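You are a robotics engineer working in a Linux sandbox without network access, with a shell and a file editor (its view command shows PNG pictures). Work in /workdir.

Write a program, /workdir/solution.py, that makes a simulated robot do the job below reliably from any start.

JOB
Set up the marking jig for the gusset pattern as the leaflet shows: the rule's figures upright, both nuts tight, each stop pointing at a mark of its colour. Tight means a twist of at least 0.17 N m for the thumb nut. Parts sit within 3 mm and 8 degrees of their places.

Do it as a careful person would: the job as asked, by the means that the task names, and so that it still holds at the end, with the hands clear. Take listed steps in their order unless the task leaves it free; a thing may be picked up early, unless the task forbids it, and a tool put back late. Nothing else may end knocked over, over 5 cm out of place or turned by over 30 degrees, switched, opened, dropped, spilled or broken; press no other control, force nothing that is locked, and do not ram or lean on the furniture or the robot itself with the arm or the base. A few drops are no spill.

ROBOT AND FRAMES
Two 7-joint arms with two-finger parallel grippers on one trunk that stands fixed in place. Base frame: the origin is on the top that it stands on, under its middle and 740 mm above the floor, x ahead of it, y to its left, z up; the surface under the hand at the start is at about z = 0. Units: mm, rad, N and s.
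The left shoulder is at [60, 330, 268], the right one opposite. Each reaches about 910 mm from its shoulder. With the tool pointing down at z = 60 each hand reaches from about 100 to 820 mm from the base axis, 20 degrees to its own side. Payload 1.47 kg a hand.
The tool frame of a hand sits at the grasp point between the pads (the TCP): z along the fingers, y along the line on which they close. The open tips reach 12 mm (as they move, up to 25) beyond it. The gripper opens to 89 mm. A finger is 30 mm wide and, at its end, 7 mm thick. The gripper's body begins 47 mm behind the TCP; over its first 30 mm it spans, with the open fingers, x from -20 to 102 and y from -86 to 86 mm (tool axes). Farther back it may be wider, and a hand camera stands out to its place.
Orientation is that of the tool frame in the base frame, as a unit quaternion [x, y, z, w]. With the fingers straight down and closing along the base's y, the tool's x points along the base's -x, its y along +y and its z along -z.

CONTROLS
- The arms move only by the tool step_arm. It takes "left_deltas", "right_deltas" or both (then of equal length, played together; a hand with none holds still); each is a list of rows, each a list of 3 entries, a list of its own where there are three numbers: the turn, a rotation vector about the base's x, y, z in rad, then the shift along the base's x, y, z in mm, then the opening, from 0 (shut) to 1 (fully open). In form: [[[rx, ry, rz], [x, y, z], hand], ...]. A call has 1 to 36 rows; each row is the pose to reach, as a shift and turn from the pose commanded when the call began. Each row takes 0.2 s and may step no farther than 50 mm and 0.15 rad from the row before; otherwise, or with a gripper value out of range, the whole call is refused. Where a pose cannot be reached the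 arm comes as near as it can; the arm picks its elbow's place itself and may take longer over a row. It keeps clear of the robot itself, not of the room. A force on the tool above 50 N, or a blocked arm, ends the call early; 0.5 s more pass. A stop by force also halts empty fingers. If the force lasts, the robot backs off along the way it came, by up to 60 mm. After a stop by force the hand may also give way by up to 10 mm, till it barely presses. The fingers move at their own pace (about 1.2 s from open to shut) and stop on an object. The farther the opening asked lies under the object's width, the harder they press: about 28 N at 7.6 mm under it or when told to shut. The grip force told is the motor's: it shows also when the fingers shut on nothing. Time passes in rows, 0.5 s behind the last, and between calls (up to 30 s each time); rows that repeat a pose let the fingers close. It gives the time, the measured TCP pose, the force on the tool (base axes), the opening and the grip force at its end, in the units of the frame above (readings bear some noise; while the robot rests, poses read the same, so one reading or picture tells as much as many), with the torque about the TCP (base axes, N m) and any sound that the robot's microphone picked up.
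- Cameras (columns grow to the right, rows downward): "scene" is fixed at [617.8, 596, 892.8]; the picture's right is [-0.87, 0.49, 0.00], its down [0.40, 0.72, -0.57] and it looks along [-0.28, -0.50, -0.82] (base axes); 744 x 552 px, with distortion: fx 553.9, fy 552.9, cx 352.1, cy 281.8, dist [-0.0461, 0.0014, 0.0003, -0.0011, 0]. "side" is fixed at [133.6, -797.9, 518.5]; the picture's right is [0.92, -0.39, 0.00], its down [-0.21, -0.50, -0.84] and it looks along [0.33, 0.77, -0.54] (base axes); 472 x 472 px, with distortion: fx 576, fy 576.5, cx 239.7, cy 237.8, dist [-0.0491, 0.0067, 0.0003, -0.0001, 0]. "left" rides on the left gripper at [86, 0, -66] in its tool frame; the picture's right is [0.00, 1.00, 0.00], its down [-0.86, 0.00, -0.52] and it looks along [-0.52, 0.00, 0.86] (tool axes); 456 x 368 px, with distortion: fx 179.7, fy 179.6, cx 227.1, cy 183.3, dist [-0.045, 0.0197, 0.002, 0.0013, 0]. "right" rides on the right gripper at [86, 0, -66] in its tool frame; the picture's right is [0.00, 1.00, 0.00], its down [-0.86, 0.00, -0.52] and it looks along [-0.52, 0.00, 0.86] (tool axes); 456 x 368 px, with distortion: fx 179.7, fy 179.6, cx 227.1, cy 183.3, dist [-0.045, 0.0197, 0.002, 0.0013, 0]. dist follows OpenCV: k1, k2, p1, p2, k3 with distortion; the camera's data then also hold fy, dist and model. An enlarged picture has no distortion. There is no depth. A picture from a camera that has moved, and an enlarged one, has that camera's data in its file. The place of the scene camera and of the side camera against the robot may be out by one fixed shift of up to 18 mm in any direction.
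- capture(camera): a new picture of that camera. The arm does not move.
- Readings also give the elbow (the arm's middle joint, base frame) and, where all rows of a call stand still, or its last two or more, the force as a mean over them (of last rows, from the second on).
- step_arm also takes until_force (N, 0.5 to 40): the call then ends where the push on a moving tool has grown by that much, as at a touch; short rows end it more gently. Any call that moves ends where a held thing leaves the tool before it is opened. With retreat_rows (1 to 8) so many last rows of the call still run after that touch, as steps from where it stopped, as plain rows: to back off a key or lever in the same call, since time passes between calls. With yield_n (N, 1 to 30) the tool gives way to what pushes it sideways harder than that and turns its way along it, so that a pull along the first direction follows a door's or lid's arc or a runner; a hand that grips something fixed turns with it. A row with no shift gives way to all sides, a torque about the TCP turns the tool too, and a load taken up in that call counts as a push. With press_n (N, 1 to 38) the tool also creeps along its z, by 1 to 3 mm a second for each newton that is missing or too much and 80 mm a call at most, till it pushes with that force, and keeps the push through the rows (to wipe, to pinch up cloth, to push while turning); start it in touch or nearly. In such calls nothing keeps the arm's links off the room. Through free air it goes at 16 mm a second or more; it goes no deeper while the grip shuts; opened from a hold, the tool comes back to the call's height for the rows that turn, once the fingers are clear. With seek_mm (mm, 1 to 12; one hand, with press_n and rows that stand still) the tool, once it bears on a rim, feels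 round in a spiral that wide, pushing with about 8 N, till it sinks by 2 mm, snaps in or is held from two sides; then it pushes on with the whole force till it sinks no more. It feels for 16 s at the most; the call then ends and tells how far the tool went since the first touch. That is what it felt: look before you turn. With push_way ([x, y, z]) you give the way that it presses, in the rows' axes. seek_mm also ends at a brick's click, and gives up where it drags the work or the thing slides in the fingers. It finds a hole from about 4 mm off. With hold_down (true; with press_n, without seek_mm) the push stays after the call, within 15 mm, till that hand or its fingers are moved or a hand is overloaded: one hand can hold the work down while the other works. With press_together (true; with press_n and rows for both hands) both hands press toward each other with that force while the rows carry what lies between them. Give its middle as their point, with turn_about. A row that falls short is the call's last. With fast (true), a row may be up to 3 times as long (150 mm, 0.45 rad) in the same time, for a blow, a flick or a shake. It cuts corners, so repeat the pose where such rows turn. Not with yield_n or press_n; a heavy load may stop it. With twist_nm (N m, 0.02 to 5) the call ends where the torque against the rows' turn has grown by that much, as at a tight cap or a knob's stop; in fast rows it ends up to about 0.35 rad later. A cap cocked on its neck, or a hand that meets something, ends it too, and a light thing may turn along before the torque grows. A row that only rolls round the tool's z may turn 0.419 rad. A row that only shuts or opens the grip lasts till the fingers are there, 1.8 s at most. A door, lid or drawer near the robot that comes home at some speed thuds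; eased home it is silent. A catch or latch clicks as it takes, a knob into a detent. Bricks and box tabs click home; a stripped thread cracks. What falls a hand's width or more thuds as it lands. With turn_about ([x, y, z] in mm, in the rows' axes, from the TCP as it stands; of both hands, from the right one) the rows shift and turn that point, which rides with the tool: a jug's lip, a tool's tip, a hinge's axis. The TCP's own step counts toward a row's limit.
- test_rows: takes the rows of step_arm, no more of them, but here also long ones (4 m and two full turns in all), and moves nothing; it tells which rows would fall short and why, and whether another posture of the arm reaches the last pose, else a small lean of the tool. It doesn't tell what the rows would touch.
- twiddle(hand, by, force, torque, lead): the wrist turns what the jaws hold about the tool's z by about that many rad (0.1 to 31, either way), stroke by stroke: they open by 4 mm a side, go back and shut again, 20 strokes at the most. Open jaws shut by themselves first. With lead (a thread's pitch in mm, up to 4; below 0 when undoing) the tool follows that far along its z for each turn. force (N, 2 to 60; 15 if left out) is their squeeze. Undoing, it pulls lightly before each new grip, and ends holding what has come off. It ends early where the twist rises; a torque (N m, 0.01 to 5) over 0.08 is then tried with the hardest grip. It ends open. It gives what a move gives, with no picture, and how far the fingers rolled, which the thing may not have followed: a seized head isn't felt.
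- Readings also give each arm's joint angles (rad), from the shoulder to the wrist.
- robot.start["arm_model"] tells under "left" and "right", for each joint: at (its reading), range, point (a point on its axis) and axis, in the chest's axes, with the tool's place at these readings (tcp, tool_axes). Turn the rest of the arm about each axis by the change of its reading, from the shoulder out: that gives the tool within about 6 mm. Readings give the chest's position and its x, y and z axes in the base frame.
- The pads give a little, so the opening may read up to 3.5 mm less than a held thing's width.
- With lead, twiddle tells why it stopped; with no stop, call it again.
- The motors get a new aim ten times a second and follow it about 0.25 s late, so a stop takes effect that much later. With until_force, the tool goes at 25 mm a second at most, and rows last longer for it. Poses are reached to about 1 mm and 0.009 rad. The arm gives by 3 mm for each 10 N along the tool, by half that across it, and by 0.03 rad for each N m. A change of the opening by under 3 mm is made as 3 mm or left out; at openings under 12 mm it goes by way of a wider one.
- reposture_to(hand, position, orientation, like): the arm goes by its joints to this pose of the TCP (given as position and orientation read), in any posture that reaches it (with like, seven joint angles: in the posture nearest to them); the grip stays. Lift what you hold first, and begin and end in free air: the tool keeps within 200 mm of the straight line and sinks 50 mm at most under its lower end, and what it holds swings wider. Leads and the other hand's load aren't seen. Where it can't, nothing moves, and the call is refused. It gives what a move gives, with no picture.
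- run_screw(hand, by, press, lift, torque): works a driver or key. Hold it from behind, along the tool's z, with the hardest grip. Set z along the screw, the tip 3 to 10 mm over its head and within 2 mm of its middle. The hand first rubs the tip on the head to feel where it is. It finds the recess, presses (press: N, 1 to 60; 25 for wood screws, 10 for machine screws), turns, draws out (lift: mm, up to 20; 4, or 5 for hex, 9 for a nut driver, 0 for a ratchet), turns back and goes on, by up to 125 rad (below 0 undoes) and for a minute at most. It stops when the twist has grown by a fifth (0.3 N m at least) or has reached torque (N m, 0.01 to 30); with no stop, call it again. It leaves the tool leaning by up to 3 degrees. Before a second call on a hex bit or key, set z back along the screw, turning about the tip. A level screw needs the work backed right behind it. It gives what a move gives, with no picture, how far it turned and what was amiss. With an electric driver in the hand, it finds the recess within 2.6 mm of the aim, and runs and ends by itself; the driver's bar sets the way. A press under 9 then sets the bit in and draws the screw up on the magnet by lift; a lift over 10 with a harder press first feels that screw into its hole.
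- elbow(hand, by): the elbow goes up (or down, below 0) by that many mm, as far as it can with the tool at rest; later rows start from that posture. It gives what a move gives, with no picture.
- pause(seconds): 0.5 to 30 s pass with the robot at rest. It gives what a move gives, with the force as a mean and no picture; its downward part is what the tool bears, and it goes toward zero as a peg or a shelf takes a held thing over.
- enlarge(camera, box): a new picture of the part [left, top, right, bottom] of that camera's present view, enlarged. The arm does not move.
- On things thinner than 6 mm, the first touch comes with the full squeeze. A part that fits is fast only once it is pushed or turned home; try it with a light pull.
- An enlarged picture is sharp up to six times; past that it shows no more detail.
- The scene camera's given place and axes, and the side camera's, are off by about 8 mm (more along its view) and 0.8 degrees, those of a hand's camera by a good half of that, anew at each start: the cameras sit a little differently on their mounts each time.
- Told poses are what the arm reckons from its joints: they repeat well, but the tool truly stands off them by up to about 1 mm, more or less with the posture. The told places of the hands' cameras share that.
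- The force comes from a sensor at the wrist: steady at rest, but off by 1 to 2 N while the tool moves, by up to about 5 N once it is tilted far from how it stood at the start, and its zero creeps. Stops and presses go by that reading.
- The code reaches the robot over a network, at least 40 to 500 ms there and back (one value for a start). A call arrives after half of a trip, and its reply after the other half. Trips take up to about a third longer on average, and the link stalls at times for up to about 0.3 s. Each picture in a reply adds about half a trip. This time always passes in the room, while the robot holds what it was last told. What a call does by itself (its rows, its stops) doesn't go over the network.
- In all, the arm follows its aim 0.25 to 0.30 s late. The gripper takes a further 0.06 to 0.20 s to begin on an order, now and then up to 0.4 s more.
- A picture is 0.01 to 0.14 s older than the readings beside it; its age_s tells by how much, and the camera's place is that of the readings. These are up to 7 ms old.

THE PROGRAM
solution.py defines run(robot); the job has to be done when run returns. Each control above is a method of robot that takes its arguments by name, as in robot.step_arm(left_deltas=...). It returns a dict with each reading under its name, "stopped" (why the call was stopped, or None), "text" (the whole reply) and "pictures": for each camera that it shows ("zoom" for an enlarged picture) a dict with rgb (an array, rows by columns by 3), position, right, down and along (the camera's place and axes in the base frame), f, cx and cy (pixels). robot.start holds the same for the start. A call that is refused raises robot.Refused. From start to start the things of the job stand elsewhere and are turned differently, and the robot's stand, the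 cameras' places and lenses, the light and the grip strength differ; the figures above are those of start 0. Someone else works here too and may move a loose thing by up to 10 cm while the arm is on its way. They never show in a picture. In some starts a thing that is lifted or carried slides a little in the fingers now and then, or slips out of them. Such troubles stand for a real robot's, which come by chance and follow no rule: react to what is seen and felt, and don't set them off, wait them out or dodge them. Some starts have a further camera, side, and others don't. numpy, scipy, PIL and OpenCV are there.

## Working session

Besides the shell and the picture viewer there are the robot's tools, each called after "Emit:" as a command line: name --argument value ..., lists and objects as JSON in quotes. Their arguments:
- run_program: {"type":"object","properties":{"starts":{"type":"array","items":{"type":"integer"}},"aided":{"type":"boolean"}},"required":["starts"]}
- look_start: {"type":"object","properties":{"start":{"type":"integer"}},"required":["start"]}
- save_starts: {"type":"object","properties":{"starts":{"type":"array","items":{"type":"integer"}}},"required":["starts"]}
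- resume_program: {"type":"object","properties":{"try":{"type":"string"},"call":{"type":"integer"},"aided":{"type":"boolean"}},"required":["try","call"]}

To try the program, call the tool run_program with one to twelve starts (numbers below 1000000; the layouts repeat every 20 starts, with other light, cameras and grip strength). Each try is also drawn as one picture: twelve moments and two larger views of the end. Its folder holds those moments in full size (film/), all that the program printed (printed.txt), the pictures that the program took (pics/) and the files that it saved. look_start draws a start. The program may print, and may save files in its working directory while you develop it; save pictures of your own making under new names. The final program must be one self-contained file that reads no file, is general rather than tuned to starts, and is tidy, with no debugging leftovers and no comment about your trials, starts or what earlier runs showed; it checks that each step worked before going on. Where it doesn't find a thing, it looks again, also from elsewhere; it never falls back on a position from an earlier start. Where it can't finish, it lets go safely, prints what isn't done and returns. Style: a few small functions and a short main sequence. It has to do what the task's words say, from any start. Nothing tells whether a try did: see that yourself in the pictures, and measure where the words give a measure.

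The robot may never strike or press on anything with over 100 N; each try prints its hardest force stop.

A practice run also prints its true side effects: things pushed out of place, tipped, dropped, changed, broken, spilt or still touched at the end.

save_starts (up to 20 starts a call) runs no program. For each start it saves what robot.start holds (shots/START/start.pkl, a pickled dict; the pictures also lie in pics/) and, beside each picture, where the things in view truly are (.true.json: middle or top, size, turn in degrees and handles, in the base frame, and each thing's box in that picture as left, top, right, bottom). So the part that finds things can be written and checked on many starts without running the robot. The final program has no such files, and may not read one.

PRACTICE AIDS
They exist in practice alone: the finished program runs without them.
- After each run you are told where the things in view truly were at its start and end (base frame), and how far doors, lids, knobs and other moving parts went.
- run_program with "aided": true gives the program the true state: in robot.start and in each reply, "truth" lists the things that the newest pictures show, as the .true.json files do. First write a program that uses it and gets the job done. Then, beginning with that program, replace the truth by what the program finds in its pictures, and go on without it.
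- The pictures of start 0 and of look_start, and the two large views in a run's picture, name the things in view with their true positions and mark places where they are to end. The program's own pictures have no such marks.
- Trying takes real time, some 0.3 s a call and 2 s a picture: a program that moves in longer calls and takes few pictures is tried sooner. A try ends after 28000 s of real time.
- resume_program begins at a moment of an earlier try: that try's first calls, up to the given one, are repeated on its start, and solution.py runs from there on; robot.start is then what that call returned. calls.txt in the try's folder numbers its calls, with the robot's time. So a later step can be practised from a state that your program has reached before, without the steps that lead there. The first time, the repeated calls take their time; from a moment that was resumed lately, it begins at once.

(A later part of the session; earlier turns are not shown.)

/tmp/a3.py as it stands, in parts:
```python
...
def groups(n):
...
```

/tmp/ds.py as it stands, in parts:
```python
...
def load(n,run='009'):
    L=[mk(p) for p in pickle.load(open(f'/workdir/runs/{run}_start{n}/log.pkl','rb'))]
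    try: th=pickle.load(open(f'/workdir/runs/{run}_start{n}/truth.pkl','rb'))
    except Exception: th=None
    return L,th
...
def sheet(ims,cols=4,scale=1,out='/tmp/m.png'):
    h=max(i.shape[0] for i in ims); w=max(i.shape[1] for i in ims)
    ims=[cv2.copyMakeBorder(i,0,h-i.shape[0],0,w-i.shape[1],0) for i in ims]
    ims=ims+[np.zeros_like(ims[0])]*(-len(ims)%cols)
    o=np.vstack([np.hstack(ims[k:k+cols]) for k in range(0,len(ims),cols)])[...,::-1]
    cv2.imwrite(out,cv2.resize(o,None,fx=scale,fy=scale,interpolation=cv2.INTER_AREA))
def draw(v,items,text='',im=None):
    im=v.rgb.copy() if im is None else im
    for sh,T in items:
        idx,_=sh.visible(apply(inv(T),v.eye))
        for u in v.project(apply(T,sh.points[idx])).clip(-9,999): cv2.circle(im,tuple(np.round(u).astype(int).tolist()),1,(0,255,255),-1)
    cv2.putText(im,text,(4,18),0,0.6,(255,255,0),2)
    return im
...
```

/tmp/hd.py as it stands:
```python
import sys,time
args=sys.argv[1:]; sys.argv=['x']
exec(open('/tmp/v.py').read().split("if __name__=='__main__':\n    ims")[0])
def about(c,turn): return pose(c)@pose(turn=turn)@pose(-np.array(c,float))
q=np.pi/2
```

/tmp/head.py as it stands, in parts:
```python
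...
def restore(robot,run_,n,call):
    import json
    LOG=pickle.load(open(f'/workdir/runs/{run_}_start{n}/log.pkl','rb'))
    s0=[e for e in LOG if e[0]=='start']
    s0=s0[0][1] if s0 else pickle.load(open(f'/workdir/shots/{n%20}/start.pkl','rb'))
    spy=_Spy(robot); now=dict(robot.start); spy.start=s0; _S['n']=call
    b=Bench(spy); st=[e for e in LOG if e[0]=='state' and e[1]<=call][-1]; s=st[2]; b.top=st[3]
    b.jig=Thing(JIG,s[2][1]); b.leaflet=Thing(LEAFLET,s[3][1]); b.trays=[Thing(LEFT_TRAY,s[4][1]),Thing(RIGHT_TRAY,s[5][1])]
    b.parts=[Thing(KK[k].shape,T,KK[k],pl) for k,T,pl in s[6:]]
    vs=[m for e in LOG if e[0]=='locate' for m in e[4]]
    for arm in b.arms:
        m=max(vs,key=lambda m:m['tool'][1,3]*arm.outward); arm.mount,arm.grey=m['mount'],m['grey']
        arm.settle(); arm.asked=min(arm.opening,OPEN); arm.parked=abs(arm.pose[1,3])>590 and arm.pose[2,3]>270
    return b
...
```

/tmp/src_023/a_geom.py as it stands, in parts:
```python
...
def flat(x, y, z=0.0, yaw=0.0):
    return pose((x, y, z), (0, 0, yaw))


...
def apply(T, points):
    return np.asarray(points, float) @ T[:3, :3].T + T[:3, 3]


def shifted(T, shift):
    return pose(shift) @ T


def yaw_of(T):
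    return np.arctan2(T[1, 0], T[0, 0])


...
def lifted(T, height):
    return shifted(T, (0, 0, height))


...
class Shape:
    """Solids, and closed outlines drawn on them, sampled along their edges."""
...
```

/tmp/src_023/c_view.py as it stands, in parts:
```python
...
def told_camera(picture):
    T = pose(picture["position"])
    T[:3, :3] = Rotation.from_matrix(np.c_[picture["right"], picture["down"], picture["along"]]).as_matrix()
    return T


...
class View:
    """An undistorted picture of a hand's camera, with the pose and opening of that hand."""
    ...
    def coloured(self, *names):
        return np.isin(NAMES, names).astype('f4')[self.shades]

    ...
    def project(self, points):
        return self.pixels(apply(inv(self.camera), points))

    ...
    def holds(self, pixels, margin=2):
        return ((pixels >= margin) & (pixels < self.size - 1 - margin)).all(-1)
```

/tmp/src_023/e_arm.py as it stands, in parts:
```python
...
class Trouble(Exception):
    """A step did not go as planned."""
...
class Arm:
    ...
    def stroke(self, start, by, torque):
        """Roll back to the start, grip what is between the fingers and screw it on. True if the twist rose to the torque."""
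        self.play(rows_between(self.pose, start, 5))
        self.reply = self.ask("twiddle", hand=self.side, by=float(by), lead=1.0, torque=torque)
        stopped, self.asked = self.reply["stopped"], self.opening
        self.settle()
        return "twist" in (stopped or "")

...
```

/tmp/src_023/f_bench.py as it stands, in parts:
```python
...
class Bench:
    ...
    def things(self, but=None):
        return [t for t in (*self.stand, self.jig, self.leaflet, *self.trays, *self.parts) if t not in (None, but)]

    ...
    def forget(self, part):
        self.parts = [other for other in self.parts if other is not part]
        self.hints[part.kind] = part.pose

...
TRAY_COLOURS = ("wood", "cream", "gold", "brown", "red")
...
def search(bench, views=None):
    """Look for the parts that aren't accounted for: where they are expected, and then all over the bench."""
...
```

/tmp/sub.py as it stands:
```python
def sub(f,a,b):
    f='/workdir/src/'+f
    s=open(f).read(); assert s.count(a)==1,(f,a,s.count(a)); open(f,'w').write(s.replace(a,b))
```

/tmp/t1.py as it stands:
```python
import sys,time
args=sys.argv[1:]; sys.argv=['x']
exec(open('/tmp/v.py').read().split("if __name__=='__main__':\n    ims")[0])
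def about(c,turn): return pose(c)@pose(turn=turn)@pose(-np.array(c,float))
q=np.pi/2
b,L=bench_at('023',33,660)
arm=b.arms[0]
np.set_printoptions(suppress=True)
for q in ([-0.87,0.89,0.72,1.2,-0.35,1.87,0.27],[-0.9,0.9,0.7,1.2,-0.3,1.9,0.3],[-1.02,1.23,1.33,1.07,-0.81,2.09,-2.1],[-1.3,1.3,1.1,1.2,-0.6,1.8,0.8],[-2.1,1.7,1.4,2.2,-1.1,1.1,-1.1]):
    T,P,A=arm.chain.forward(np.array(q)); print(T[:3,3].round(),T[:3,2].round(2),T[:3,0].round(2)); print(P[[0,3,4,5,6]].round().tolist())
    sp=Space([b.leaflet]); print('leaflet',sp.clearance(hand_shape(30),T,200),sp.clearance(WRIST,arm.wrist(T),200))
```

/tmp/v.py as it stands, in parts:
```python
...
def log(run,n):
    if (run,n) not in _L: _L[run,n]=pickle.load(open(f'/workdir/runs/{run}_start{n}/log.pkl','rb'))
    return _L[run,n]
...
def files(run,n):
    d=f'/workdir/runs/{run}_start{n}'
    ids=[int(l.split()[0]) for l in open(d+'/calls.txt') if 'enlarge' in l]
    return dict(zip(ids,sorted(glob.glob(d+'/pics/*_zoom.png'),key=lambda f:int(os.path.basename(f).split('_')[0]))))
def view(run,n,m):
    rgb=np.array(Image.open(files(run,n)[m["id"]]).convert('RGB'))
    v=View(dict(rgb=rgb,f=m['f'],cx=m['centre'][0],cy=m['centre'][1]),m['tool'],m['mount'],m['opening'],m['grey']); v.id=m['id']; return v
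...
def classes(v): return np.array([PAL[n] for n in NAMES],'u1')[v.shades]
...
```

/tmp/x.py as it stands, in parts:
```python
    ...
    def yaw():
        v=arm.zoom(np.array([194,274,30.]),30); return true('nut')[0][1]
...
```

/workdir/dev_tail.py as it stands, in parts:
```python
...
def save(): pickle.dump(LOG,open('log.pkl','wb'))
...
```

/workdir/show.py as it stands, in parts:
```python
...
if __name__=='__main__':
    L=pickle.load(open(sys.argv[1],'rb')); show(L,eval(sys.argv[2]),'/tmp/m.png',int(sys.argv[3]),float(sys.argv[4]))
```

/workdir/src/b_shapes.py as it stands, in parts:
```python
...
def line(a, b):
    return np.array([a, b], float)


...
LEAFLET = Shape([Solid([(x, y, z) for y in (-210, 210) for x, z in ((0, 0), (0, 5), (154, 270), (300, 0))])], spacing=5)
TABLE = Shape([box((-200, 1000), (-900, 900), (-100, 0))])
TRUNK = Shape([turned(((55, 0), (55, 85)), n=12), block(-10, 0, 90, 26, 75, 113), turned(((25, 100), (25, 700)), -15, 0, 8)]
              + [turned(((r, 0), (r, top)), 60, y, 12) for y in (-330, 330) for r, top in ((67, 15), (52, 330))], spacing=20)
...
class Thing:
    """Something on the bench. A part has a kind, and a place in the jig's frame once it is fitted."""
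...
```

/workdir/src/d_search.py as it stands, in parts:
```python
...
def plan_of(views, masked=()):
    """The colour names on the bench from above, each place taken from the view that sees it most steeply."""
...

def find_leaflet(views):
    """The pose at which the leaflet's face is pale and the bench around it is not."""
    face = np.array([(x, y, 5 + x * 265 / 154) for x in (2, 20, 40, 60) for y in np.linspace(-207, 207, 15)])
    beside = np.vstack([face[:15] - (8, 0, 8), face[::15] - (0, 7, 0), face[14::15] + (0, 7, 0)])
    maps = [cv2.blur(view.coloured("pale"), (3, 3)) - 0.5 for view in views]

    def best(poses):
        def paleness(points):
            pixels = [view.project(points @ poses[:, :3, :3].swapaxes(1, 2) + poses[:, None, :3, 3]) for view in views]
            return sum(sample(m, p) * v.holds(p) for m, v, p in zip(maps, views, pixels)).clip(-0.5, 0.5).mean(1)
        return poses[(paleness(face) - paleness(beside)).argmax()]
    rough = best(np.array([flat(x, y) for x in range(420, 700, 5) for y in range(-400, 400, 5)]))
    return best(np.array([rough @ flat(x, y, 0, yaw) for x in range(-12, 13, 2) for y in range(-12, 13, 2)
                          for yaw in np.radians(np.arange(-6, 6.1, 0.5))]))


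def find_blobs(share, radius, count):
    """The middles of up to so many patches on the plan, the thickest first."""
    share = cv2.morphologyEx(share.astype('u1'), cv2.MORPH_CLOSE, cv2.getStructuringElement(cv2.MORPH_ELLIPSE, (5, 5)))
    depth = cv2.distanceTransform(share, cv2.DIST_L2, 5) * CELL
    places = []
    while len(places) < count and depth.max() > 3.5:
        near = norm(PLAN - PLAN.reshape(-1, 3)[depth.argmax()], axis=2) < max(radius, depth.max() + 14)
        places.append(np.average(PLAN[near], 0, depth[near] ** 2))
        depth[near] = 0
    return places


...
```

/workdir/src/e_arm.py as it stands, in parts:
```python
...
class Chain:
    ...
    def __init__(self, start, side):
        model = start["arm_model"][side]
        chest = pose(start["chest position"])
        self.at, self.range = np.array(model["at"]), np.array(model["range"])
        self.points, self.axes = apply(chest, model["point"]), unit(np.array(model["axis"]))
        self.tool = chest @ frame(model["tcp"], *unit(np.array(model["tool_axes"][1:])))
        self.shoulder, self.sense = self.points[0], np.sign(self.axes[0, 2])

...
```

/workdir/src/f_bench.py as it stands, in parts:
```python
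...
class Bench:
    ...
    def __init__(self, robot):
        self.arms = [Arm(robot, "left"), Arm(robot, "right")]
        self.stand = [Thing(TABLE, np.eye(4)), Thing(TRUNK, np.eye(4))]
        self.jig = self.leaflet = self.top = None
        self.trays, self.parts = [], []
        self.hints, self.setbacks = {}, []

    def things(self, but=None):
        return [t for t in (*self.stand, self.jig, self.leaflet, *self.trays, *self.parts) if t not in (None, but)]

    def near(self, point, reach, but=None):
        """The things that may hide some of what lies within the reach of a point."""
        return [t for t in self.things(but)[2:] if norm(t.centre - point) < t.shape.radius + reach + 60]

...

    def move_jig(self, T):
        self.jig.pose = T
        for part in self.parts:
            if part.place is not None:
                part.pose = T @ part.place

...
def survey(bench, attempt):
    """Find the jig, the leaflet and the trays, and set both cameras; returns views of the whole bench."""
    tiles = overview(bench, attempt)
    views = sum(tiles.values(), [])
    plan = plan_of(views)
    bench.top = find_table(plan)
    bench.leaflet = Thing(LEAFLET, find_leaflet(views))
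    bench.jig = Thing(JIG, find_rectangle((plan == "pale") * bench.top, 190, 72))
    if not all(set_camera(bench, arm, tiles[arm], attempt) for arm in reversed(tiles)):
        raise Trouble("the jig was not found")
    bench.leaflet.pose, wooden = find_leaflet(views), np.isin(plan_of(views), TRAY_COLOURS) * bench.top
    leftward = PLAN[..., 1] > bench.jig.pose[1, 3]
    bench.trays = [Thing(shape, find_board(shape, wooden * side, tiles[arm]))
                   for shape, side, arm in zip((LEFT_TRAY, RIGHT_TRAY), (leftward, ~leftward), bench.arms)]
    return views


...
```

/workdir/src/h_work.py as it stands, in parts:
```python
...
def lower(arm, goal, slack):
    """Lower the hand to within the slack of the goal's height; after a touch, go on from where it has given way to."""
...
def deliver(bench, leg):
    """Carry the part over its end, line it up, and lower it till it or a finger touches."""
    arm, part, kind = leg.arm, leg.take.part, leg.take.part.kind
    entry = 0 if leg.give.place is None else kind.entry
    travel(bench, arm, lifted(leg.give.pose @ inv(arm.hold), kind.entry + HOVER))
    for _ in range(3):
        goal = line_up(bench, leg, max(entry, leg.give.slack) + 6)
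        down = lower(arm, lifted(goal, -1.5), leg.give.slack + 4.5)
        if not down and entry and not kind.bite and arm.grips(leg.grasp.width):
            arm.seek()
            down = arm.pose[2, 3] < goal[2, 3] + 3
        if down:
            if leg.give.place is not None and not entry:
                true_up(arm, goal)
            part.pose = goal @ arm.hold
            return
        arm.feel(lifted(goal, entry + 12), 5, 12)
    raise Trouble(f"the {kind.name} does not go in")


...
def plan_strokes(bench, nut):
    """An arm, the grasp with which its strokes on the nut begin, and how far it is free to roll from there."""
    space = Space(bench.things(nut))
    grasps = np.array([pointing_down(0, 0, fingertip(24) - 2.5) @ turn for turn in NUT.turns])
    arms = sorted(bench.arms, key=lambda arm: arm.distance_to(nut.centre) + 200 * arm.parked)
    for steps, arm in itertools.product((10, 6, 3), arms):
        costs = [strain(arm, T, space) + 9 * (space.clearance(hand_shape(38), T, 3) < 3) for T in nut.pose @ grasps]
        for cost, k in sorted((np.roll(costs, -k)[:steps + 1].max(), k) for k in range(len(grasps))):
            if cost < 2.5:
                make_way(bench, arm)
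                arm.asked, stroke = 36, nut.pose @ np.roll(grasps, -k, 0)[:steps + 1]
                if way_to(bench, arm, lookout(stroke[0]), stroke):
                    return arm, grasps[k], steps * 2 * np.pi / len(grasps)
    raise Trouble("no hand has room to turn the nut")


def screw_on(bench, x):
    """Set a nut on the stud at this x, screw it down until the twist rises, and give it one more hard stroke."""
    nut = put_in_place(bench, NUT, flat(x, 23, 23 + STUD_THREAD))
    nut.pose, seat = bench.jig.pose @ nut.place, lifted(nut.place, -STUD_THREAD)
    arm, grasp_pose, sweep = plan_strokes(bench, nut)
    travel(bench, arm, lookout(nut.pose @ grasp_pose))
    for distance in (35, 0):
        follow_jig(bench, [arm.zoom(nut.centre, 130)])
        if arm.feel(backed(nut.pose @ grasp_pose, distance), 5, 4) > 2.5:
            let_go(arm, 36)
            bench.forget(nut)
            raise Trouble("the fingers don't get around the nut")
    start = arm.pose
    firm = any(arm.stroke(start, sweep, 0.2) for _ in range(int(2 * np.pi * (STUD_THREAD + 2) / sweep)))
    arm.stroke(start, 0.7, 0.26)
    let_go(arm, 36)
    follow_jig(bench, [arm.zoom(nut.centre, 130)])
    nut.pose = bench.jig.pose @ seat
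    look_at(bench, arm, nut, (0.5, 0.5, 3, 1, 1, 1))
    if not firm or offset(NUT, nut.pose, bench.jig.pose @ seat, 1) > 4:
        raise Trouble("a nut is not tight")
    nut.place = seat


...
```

View /workdir/runs/023_start33/film.png

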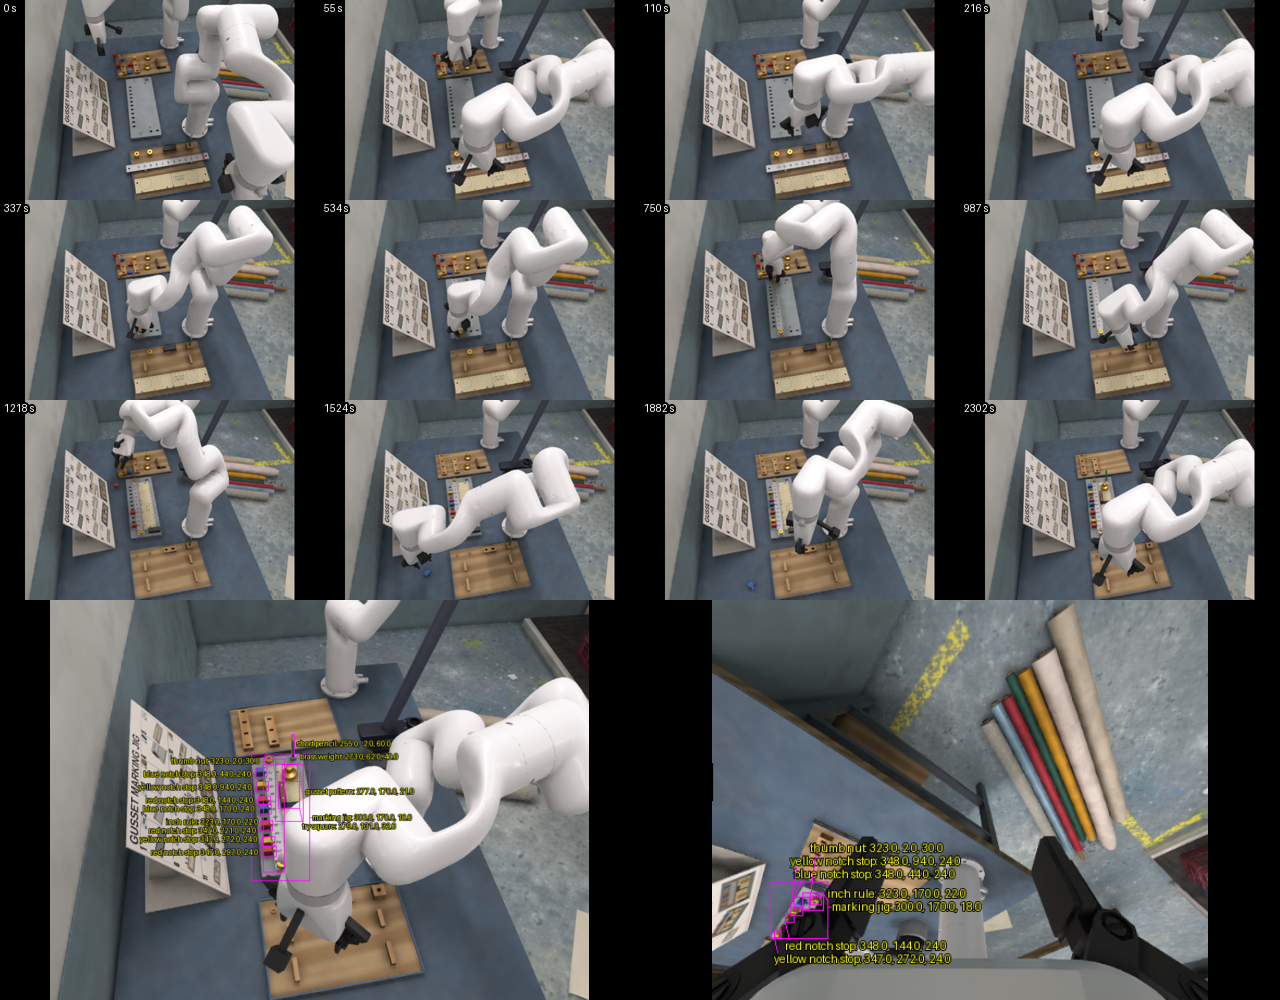

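```bash
cd /workdir; export OMP_NUM_THREADS=1 OPENBLAS_NUM_THREADS=1; cat shots/13/pics/000_scene.json | head -30; cat > /tmp/t2.py <<'E'
import json,glob,re,numpy as np,cv2
from PIL import Image
ims=[]
for n in (21,23,25,26,28,29,31,32,33,36,37,38):
    d=f'runs/023_start{n}'
    l=[l for l in open(d+'/dev.txt') if 'leaflet' in l][0]
    m=re.search(r'leaflet \[\s*(\S+)\s+(\S+)\s+\S+\s*\] yaw(\S+)',l); lx,ly,yaw=map(float,m.groups())
    fs=sorted(glob.glob(d+'/pics/*_zoom.png'),key=lambda f:int(f.split('/')[-1].split('_')[0]))[:8]
    P=np.dstack(np.meshgrid(np.arange(-100,1100,4.),np.arange(-1100,1100,4.),0.,indexing='ij'))
    out=np.zeros(P.shape,'u1'); best=np.full(P.shape[:2],1e9)
    for f in fs:
        j=json.load(open(f[:-4]+'.json')); im=np.array(Image.open(f).convert('RGB'))
        R=np.c_[j['right'],j['down'],j['along']]; L=(P-j['position'])@R
        px=L[...,:2]/np.maximum(L[...,2:],1)*j['f']+(j['cx'],j['cy'])
        ok=(px>0).all(2)&(px[...,0]<im.shape[1]-1)&(px[...,1]<im.shape[0]-1)
        s=np.linalg.norm(P[...,:2]-j['position'][:2],axis=2); ok&=s<best
        w=cv2.remap(im,px.astype('f4'),None,cv2.INTER_LINEAR); out[ok]=w[ok]; best[ok]=s[ok]
    for dx,c in((0,(255,255,0)),(200,(255,0,0))): cv2.line(out,(0,int((lx+dx+100)/4)),(550,int((lx+dx+100)/4)),c,1)
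    out=np.ascontiguousarray(out[::-1,::-1]); cv2.putText(out,f'{n} {lx:.0f} {ly:.0f} {yaw}',(5,20),0,0.6,(255,255,0),2); ims.append(out)
Image.fromarray(np.vstack([np.hstack(ims[i:i+3]) for i in range(0,12,3)])).save('/tmp/m.png')
E
python /tmp/t2.py
```

```text
{"position": [406.2, 1003.1, 768.6], "right": [-0.9509, 0.3095, 0.0], "down": [0.2025, 0.6224, -0.7561], "along": [-0.234, -0.7189, -0.6545], "f": 679.9, "cx": 352.1, "cy": 281.8, "fy": 678.7, "dist": [-0.0461, 0.0014, 0.0003, -0.0011, 0], "model": "radial", "age_s": 0.06}
```

View /tmp/m.png

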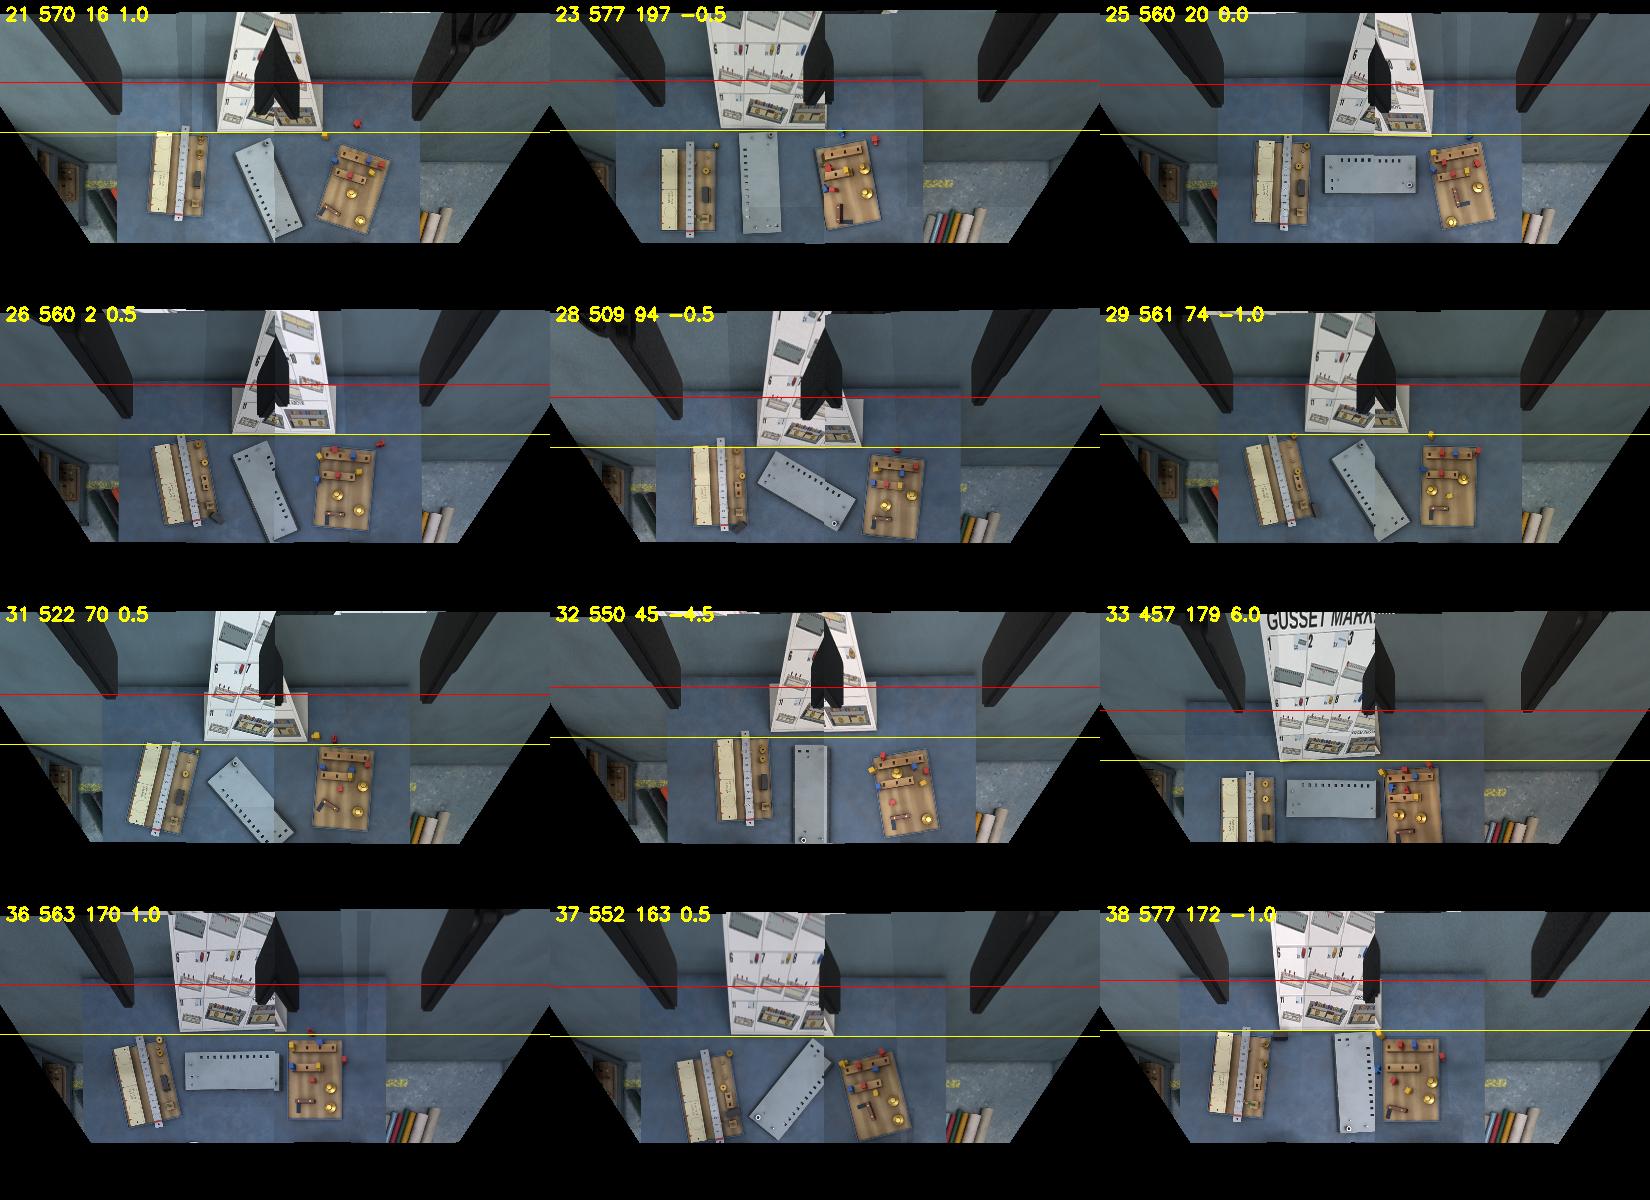

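```bash
cd /workdir; export OMP_NUM_THREADS=1 OPENBLAS_NUM_THREADS=1; cat >> /tmp/hd.py <<'E'
import json
def over(run,n,count=8):
    L=log(run,n); s0=L[0][1]; vs=[m for e in L if e[0]=='locate' for m in e[4]]
    class R: start=s0; Refused=Exception
    arms=[Arm(R,'left'),Arm(R,'right')]; out=[]
    for arm in arms:
        m=max(vs,key=lambda m:m['tool'][1,3]*arm.outward); arm.mount,arm.grey=m['mount'],m['grey']
    for k,f in list(files(run,n).items())[:count]:
        j=json.load(open(f[:-4]+'.json')); j['rgb']=np.array(Image.open(f).convert('RGB'))
        arm=arms[int(j['position'][1]<0)]
        out.append(View(j,shifted(told_camera(j)@inv(MOUNT),-arm.camera_offset),arm.mount,88.8,arm.grey))
    return out
E
cat /tmp/hd.py - > /tmp/t1.py <<'E'
ims=[]
for n in (32,33,23,28):
    V=over('023',n); T=find_leaflet(V); print(n,T[:3,3],np.degrees(yaw_of(T)))
    vs=sorted(V,key=lambda v:-v.holds(v.project(apply(T,LEAFLET.points))).sum())[:2]
    for v in vs: ims+=[draw(v,[(LEAFLET,T)],str(n)),classes(v)]
sheet(ims,4,0.85)
E
python /tmp/t1.py
```

```text
32 [550.  45.   0.] -4.5
33 [457. 179.   0.] 6.000000000000001
23 [577. 197.   0.] -0.5
28 [509.  94.   0.] -0.5
```

View /tmp/m.png

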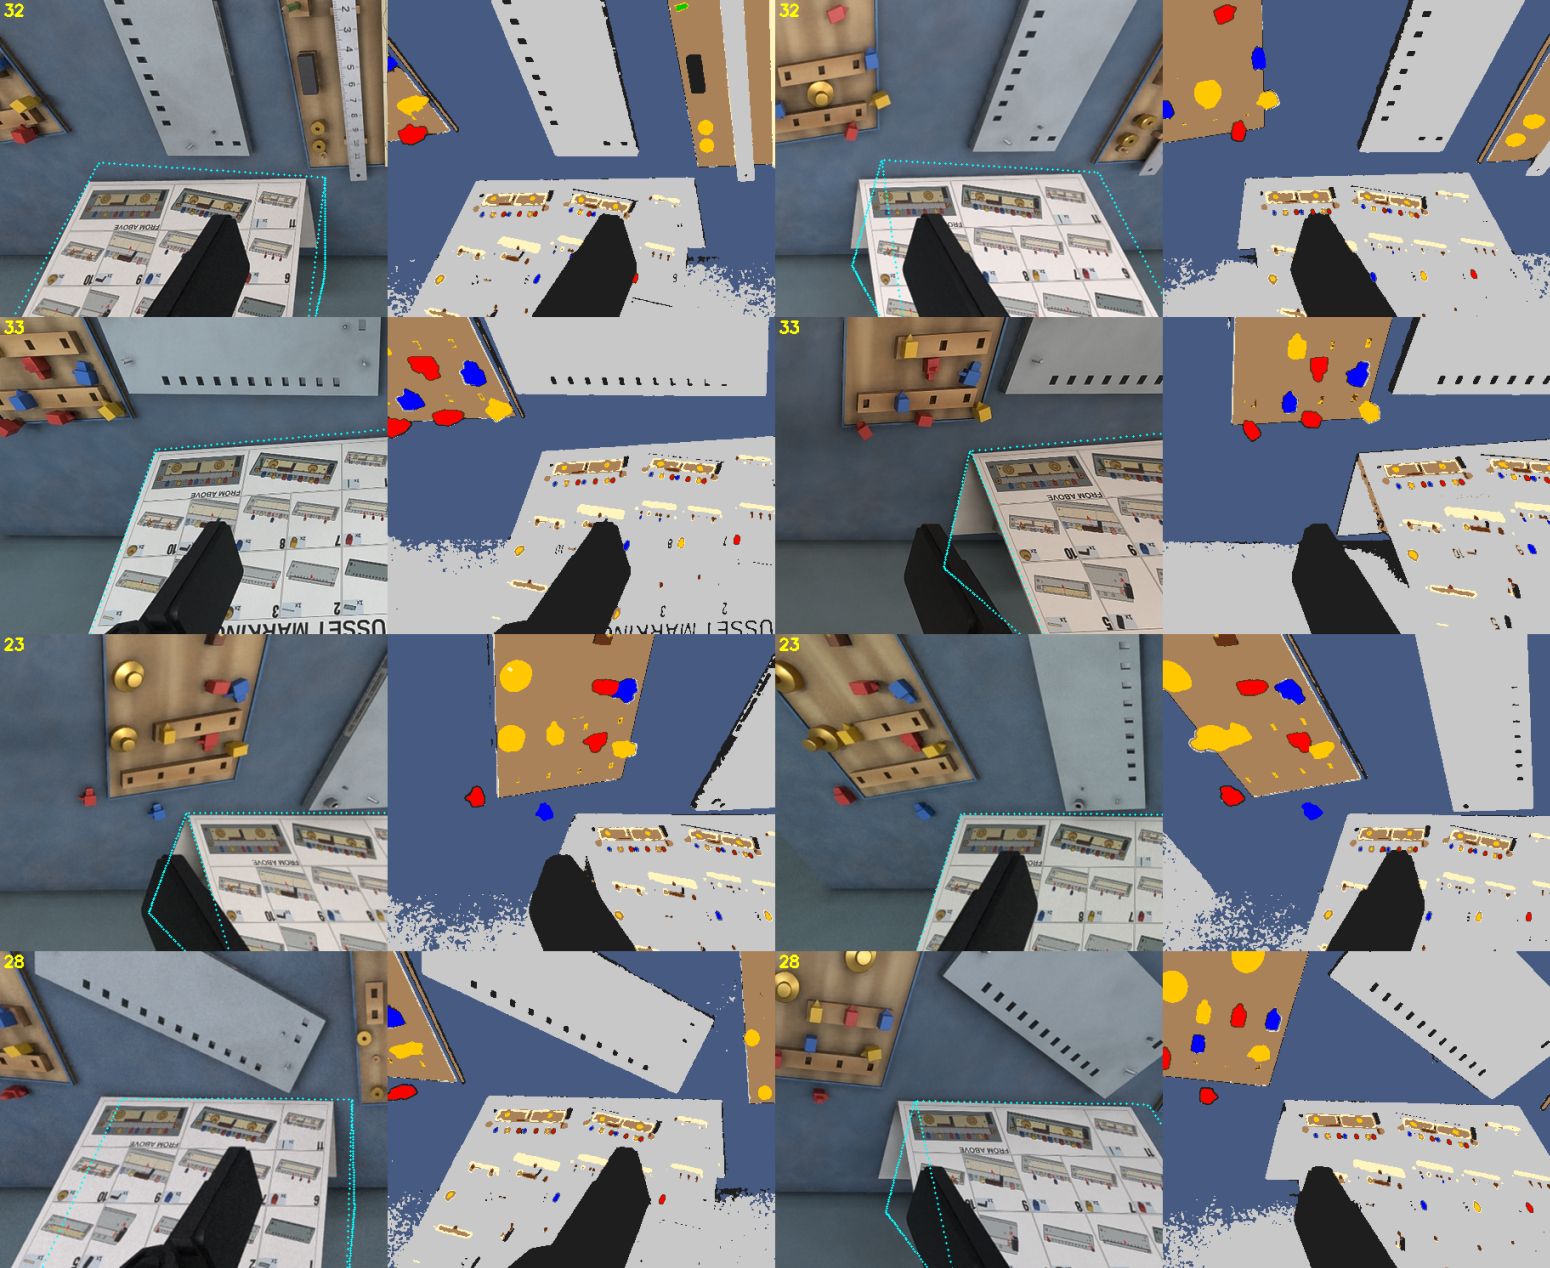

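```bash
cd /workdir; export OMP_NUM_THREADS=1 OPENBLAS_NUM_THREADS=1; python - <<'E'
import sys; sys.path.insert(0,'/tmp')
from sub import sub
s=open('/workdir/src/d_search.py').read()
a=s.index('def find_leaflet'); b=s.index('def find_blobs')
s=s[:a]+'''def find_leaflet(views):
    """The pose at which the foot of the leaflet's face is pale and the bench before and beside it is not."""
    maps = [cv2.blur(view.coloured("pale"), (3, 3)) - 0.5 for view in views]

    def paleness(poses, inset):
        front = [(inset, y, 5 + max(inset, 0) * 1.7) for y in np.linspace(-200, 200, 12)]
        points = np.array(front + [(x, y, 5 + x * 1.7) for x in (4, 8, 12, 16) for y in (inset - 210, 210 - inset)])
        pixels = [view.project(points @ poses[:, :3, :3].swapaxes(1, 2) + poses[:, None, :3, 3]) for view in views]
        seen = np.array([view.holds(p) for view, p in zip(views, pixels)])
        return ((np.array(list(map(sample, maps, pixels))) * seen).sum(0) / np.maximum(seen.sum(0), 1)).mean(1)

    def best(around, xs, ys, yaws, insets):
        poses = np.array([around @ flat(x, y, 0, np.radians(yaw)) for x, y, yaw in itertools.product(xs, ys, yaws)])
        return poses[sum(paleness(poses, inset) - paleness(poses, -inset) for inset in insets).argmax()]
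    rough = best(np.eye(4), range(420, 700, 7), range(-400, 400, 8), range(-6, 7, 2), (7,))
    return best(rough, range(-8, 9, 2), range(-10, 11, 2), np.arange(-2, 2.1, 0.5), (2, 5))


'''+s[b:]
open('/workdir/src/d_search.py','w').write(s)
sub('b_shapes.py','''TRUNK = Shape(''','''WALL = Shape([box((205, 300), (-1500, 1500), (0, 1500))])  # from the leaflet's foot
TRUNK = Shape(''')
sub('f_bench.py','''        self.stand = [Thing(TABLE, np.eye(4)), Thing(TRUNK, np.eye(4))]
        self.jig''','''        self.wall = Thing(WALL, flat(600, 0))
        self.room = [Thing(TABLE, np.eye(4)), Thing(TRUNK, np.eye(4)), self.wall]
        self.jig''')
sub('f_bench.py','(*self.stand, self.jig','(*self.room, self.jig')
sub('f_bench.py','self.things(but)[2:] if','self.things(but)[len(self.room):] if')
sub('f_bench.py','''    bench.leaflet = Thing(LEAFLET, find_leaflet(views))
''','''    bench.set_leaflet(find_leaflet(views))
''')
sub('f_bench.py','''    bench.leaflet.pose, wooden = find_leaflet(views), np.isin(plan_of(views), TRAY_COLOURS) * bench.top
''','''    bench.set_leaflet(find_leaflet(views))
    wooden = np.isin(plan_of(views), TRAY_COLOURS) * bench.top
''')
sub('f_bench.py','''    def move_jig(self, T):''','''    def set_leaflet(self, T):
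        self.leaflet, self.wall.pose = Thing(LEAFLET, T), flat(T[0, 3], 0)

    def move_jig(self, T):''')
sub('h_work.py','itertools.product((10, 6, 3), arms)','itertools.product((10, 6, 4, 2), arms)')
sub('h_work.py','''    arm.stroke(start, 0.7, 0.26)
''','''    arm.stroke(start, min(sweep, 0.7), 0.28)
''')
sub('h_work.py','''        raise Trouble("a nut is not tight")''','''        bench.forget(nut)
        raise Trouble("a nut is not tight")''')
E
cat /tmp/hd.py - > /tmp/t1.py <<'E'
ims=[]
for n in (21,23,25,26,28,29,31,32,33,36,37,38):
    V=over('023',n); t=time.time(); T=find_leaflet(V); print(n,T[:3,3].round(),np.degrees(yaw_of(T)).round(1),round(time.time()-t,1),end=' ')
    V0=over('023',n)
    for v in V0: v.mount=MOUNT
    T0=find_leaflet(V0); print(T0[:3,3].round(),np.degrees(yaw_of(T0)).round(1))
    for y in (-210,210):
        v=min(V,key=lambda v:norm(v.project(apply(T,(0,y,0)))/v.size-0.5)); ims+=[draw(v,[(LEAFLET,T)],str(n))]
sheet(ims,6,0.57)
E
python /tmp/t1.py
```

```text
21 [570.  22.   0.] -0.5 1.0 [567.  10.   0.] 0.0
23 [574. 200.   0.] -1.0 1.0 [572. 204.   0.] -1.5
25 [558. -20.   0.] -1.5 1.0 [550. -26.   0.] -2.0
26 [558. -38.   0.] -1.0 1.0 [553. -40.   0.] -0.5
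28 [504.  60.   0.] -1.5 0.9 [500.  66.   0.] -1.0
29 [562.  74.   0.] -1.0 0.9 [560.  70.   0.] -1.0
31 [521.  70.   0.] 0.0 0.9 [522.  74.   0.] 0.5
32 [567.  10.   0.] 1.0 0.9 [565.  10.   0.] 1.0
33 [462. 180.   0.] 4.5 0.9 [458. 172.   0.] 4.0
36 [562. 172.   0.] 0.5 1.0 [567. 170.   0.] 2.0
37 [551. 166.   0.] -0.5 1.0 [550. 164.   0.] -1.0
38 [572. 170.   0.] 0.0 1.0 [574. 168.   0.] 0.0
```

View /tmp/m.png

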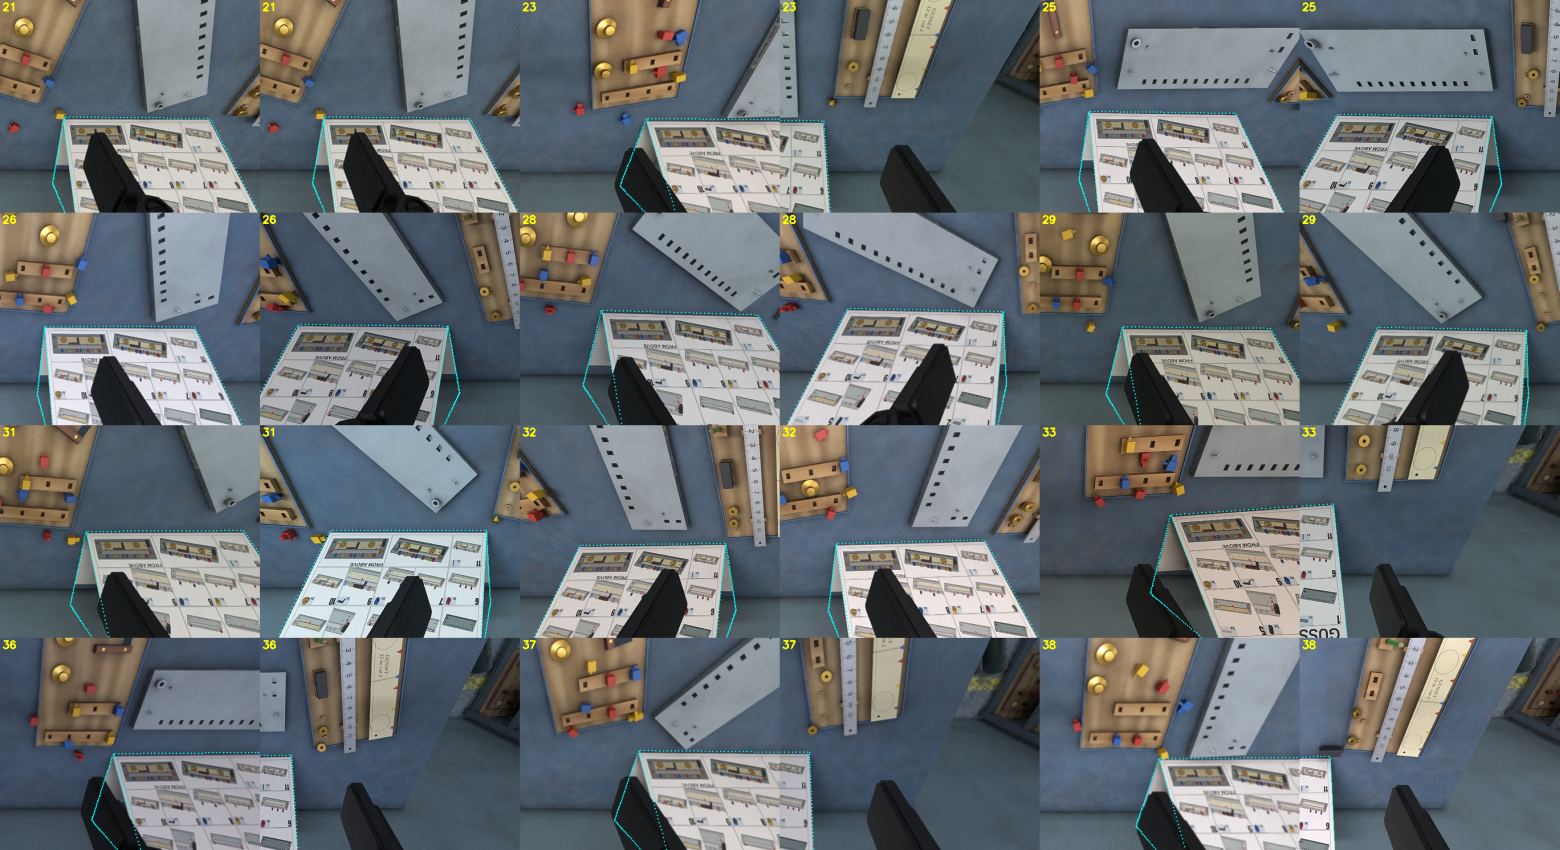

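```bash
cd /workdir; export OMP_NUM_THREADS=1 OPENBLAS_NUM_THREADS=1; python - <<'E'
import sys; sys.path.insert(0,'/tmp')
from sub import sub
sub('h_work.py','''    entry = 0 if leg.give.place is None else kind.entry
''','''    entry, beyond = (0, 5) if leg.give.place is None else (kind.entry, 1.5)
''')
sub('h_work.py','lower(arm, lifted(goal, -1.5), leg.give.slack + 4.5)','lower(arm, lifted(goal, -beyond), leg.give.slack + beyond + 3)')
E
sed -i 's/b.jig=Thing(JIG,s\[2\]\[1\]); b.leaflet=Thing(LEAFLET,s\[3\]\[1\]); b.trays=\[Thing(LEFT_TRAY,s\[4\]\[1\]),Thing(RIGHT_TRAY,s\[5\]\[1\])\]/s=s[(run_ if "run_" in dir() else run)>"025":]; b.jig=Thing(JIG,s[2][1]); b.set_leaflet(s[3][1]); b.trays=[Thing(LEFT_TRAY,s[4][1]),Thing(RIGHT_TRAY,s[5][1])]/' /tmp/r1.py /tmp/head.py; grep -c set_leaflet /tmp/r1.py /tmp/head.py; cat /tmp/p1.py | head -40
```

```text
/tmp/r1.py:1
/tmp/head.py:1
exec(open('/tmp/a3.py').read().split("if __name__")[0])
import sys
RES=pickle.load(open('/tmp/RES.pkl','rb'))
KK={k.name:k for k in KINDS}
class Mock:
    class Refused(Exception): pass
    def __init__(s,n): s.start=pickle.load(open(f'/workdir/shots/{n}/start.pkl','rb'))
def mockplay(arm,poses,**o):
    arm.parked=False
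    q=arm.chain.solve(poses[-1])
    if q is None: print('   !!',arm.side,poses[-1][:3,3].round()); q=arm.reading('joint angles')
    r=dict(arm.reply); r[arm.side+'_joint angles']=q; r[arm.side+'_width']=arm.asked; arm.reply=r; arm.pose=poses[-1]
    arm.rows=getattr(arm,'rows',0)+len(poses)
    return True
def mockre(arm,j):
    r=dict(arm.reply); r[arm.side+'_joint angles']=np.array(j); arm.reply=r
Arm.raise_elbow=lambda s:(mockre(s,s.chain.solve(s.pose)),setattr(s,"parked",False)); Arm.reposture=mockre; Arm.play=mockplay; Arm.can_play=lambda s,p:all(s.chain.solve(T) is not None for T in p[-3:])
def setup(n):
    L,th,J=calload(n); b=Bench(Mock(n))
    b.jig=Thing(JIG,J); b.trays=[Thing(LEFT_TRAY,TR[n,'left']),Thing(RIGHT_TRAY,TR[n,'right'])]; b.leaflet=Thing(LEAFLET,LF[n])
    b.top=find_table(plan_of(sel(L,'survey')))
    for r in RES:
        if r[0]==n: b.parts.append(Thing(KK[r[1]].shape,r[4],KK[r[1]]))
    for k,nm,z in((RULE,'inch rule',21),(PATTERN,'gusset',21)):
        b.parts.append(Thing(k.shape,lifted(tpose(th,nm),z),k))
    return b
def sim(n):
    b=setup(n); print('== start',n,b.jig.pose[:2,3].round(),round(np.degrees(yaw_of(b.jig.pose))))
    jobs=[(RULE,flat(0,23,20)),(NUT,flat(-168,23,29)),(FENCE,flat(-165,-40,20)),(PATTERN,flat(0,-23,20))]
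    jobs+=[(k,flat(25.4*(i-6),52,20)) for k,ii in zip(STOPS,((1,4,7),(2,9),(6,11))) for i in ii]
    jobs+=[(SQUARE,flat(38,-20.2,22)),(WEIGHT,flat(-85,-27,22)),(WEIGHT,flat(108,-27,22)),(PENCIL,flat(172,-45,6))]
    legs=0
    for kind,place in jobs:
        for it in range(6):
            t=time.time()
            try: leg=plan_move(b,kind,place)
            except Trouble as e: print('  XX',kind.name,e); break
            part=leg.take.part; g=leg.grasp; legs+=1
            print(f"  {part.kind.name:11s} {leg.arm.side[0]} up{np.degrees(np.arccos(part.pose[2,2].clip(-1,1))):4.0f} w{g.width:5.1f} gc{g.cost:.1f} lean{lean_of(leg.take.pose@g.pose):3.0f}>{lean_of(leg.give.pose@g.pose):3.0f} str {leg.take.strain(leg.arm):.1f} {leg.give.strain(leg.arm):.1f} tight {leg.take.tightness(g):.1f} {leg.give.tightness(g):.1f}",'SEAT' if leg.give.place is not None else f"rest {leg.give.pose[:3,3].round()} up{np.degrees(np.arccos(leg.give.pose[2,2].clip(-1,1))):.0f}",f"{time.time()-t:.1f}s")
            arm=leg.arm; arm.asked=g.opening
```

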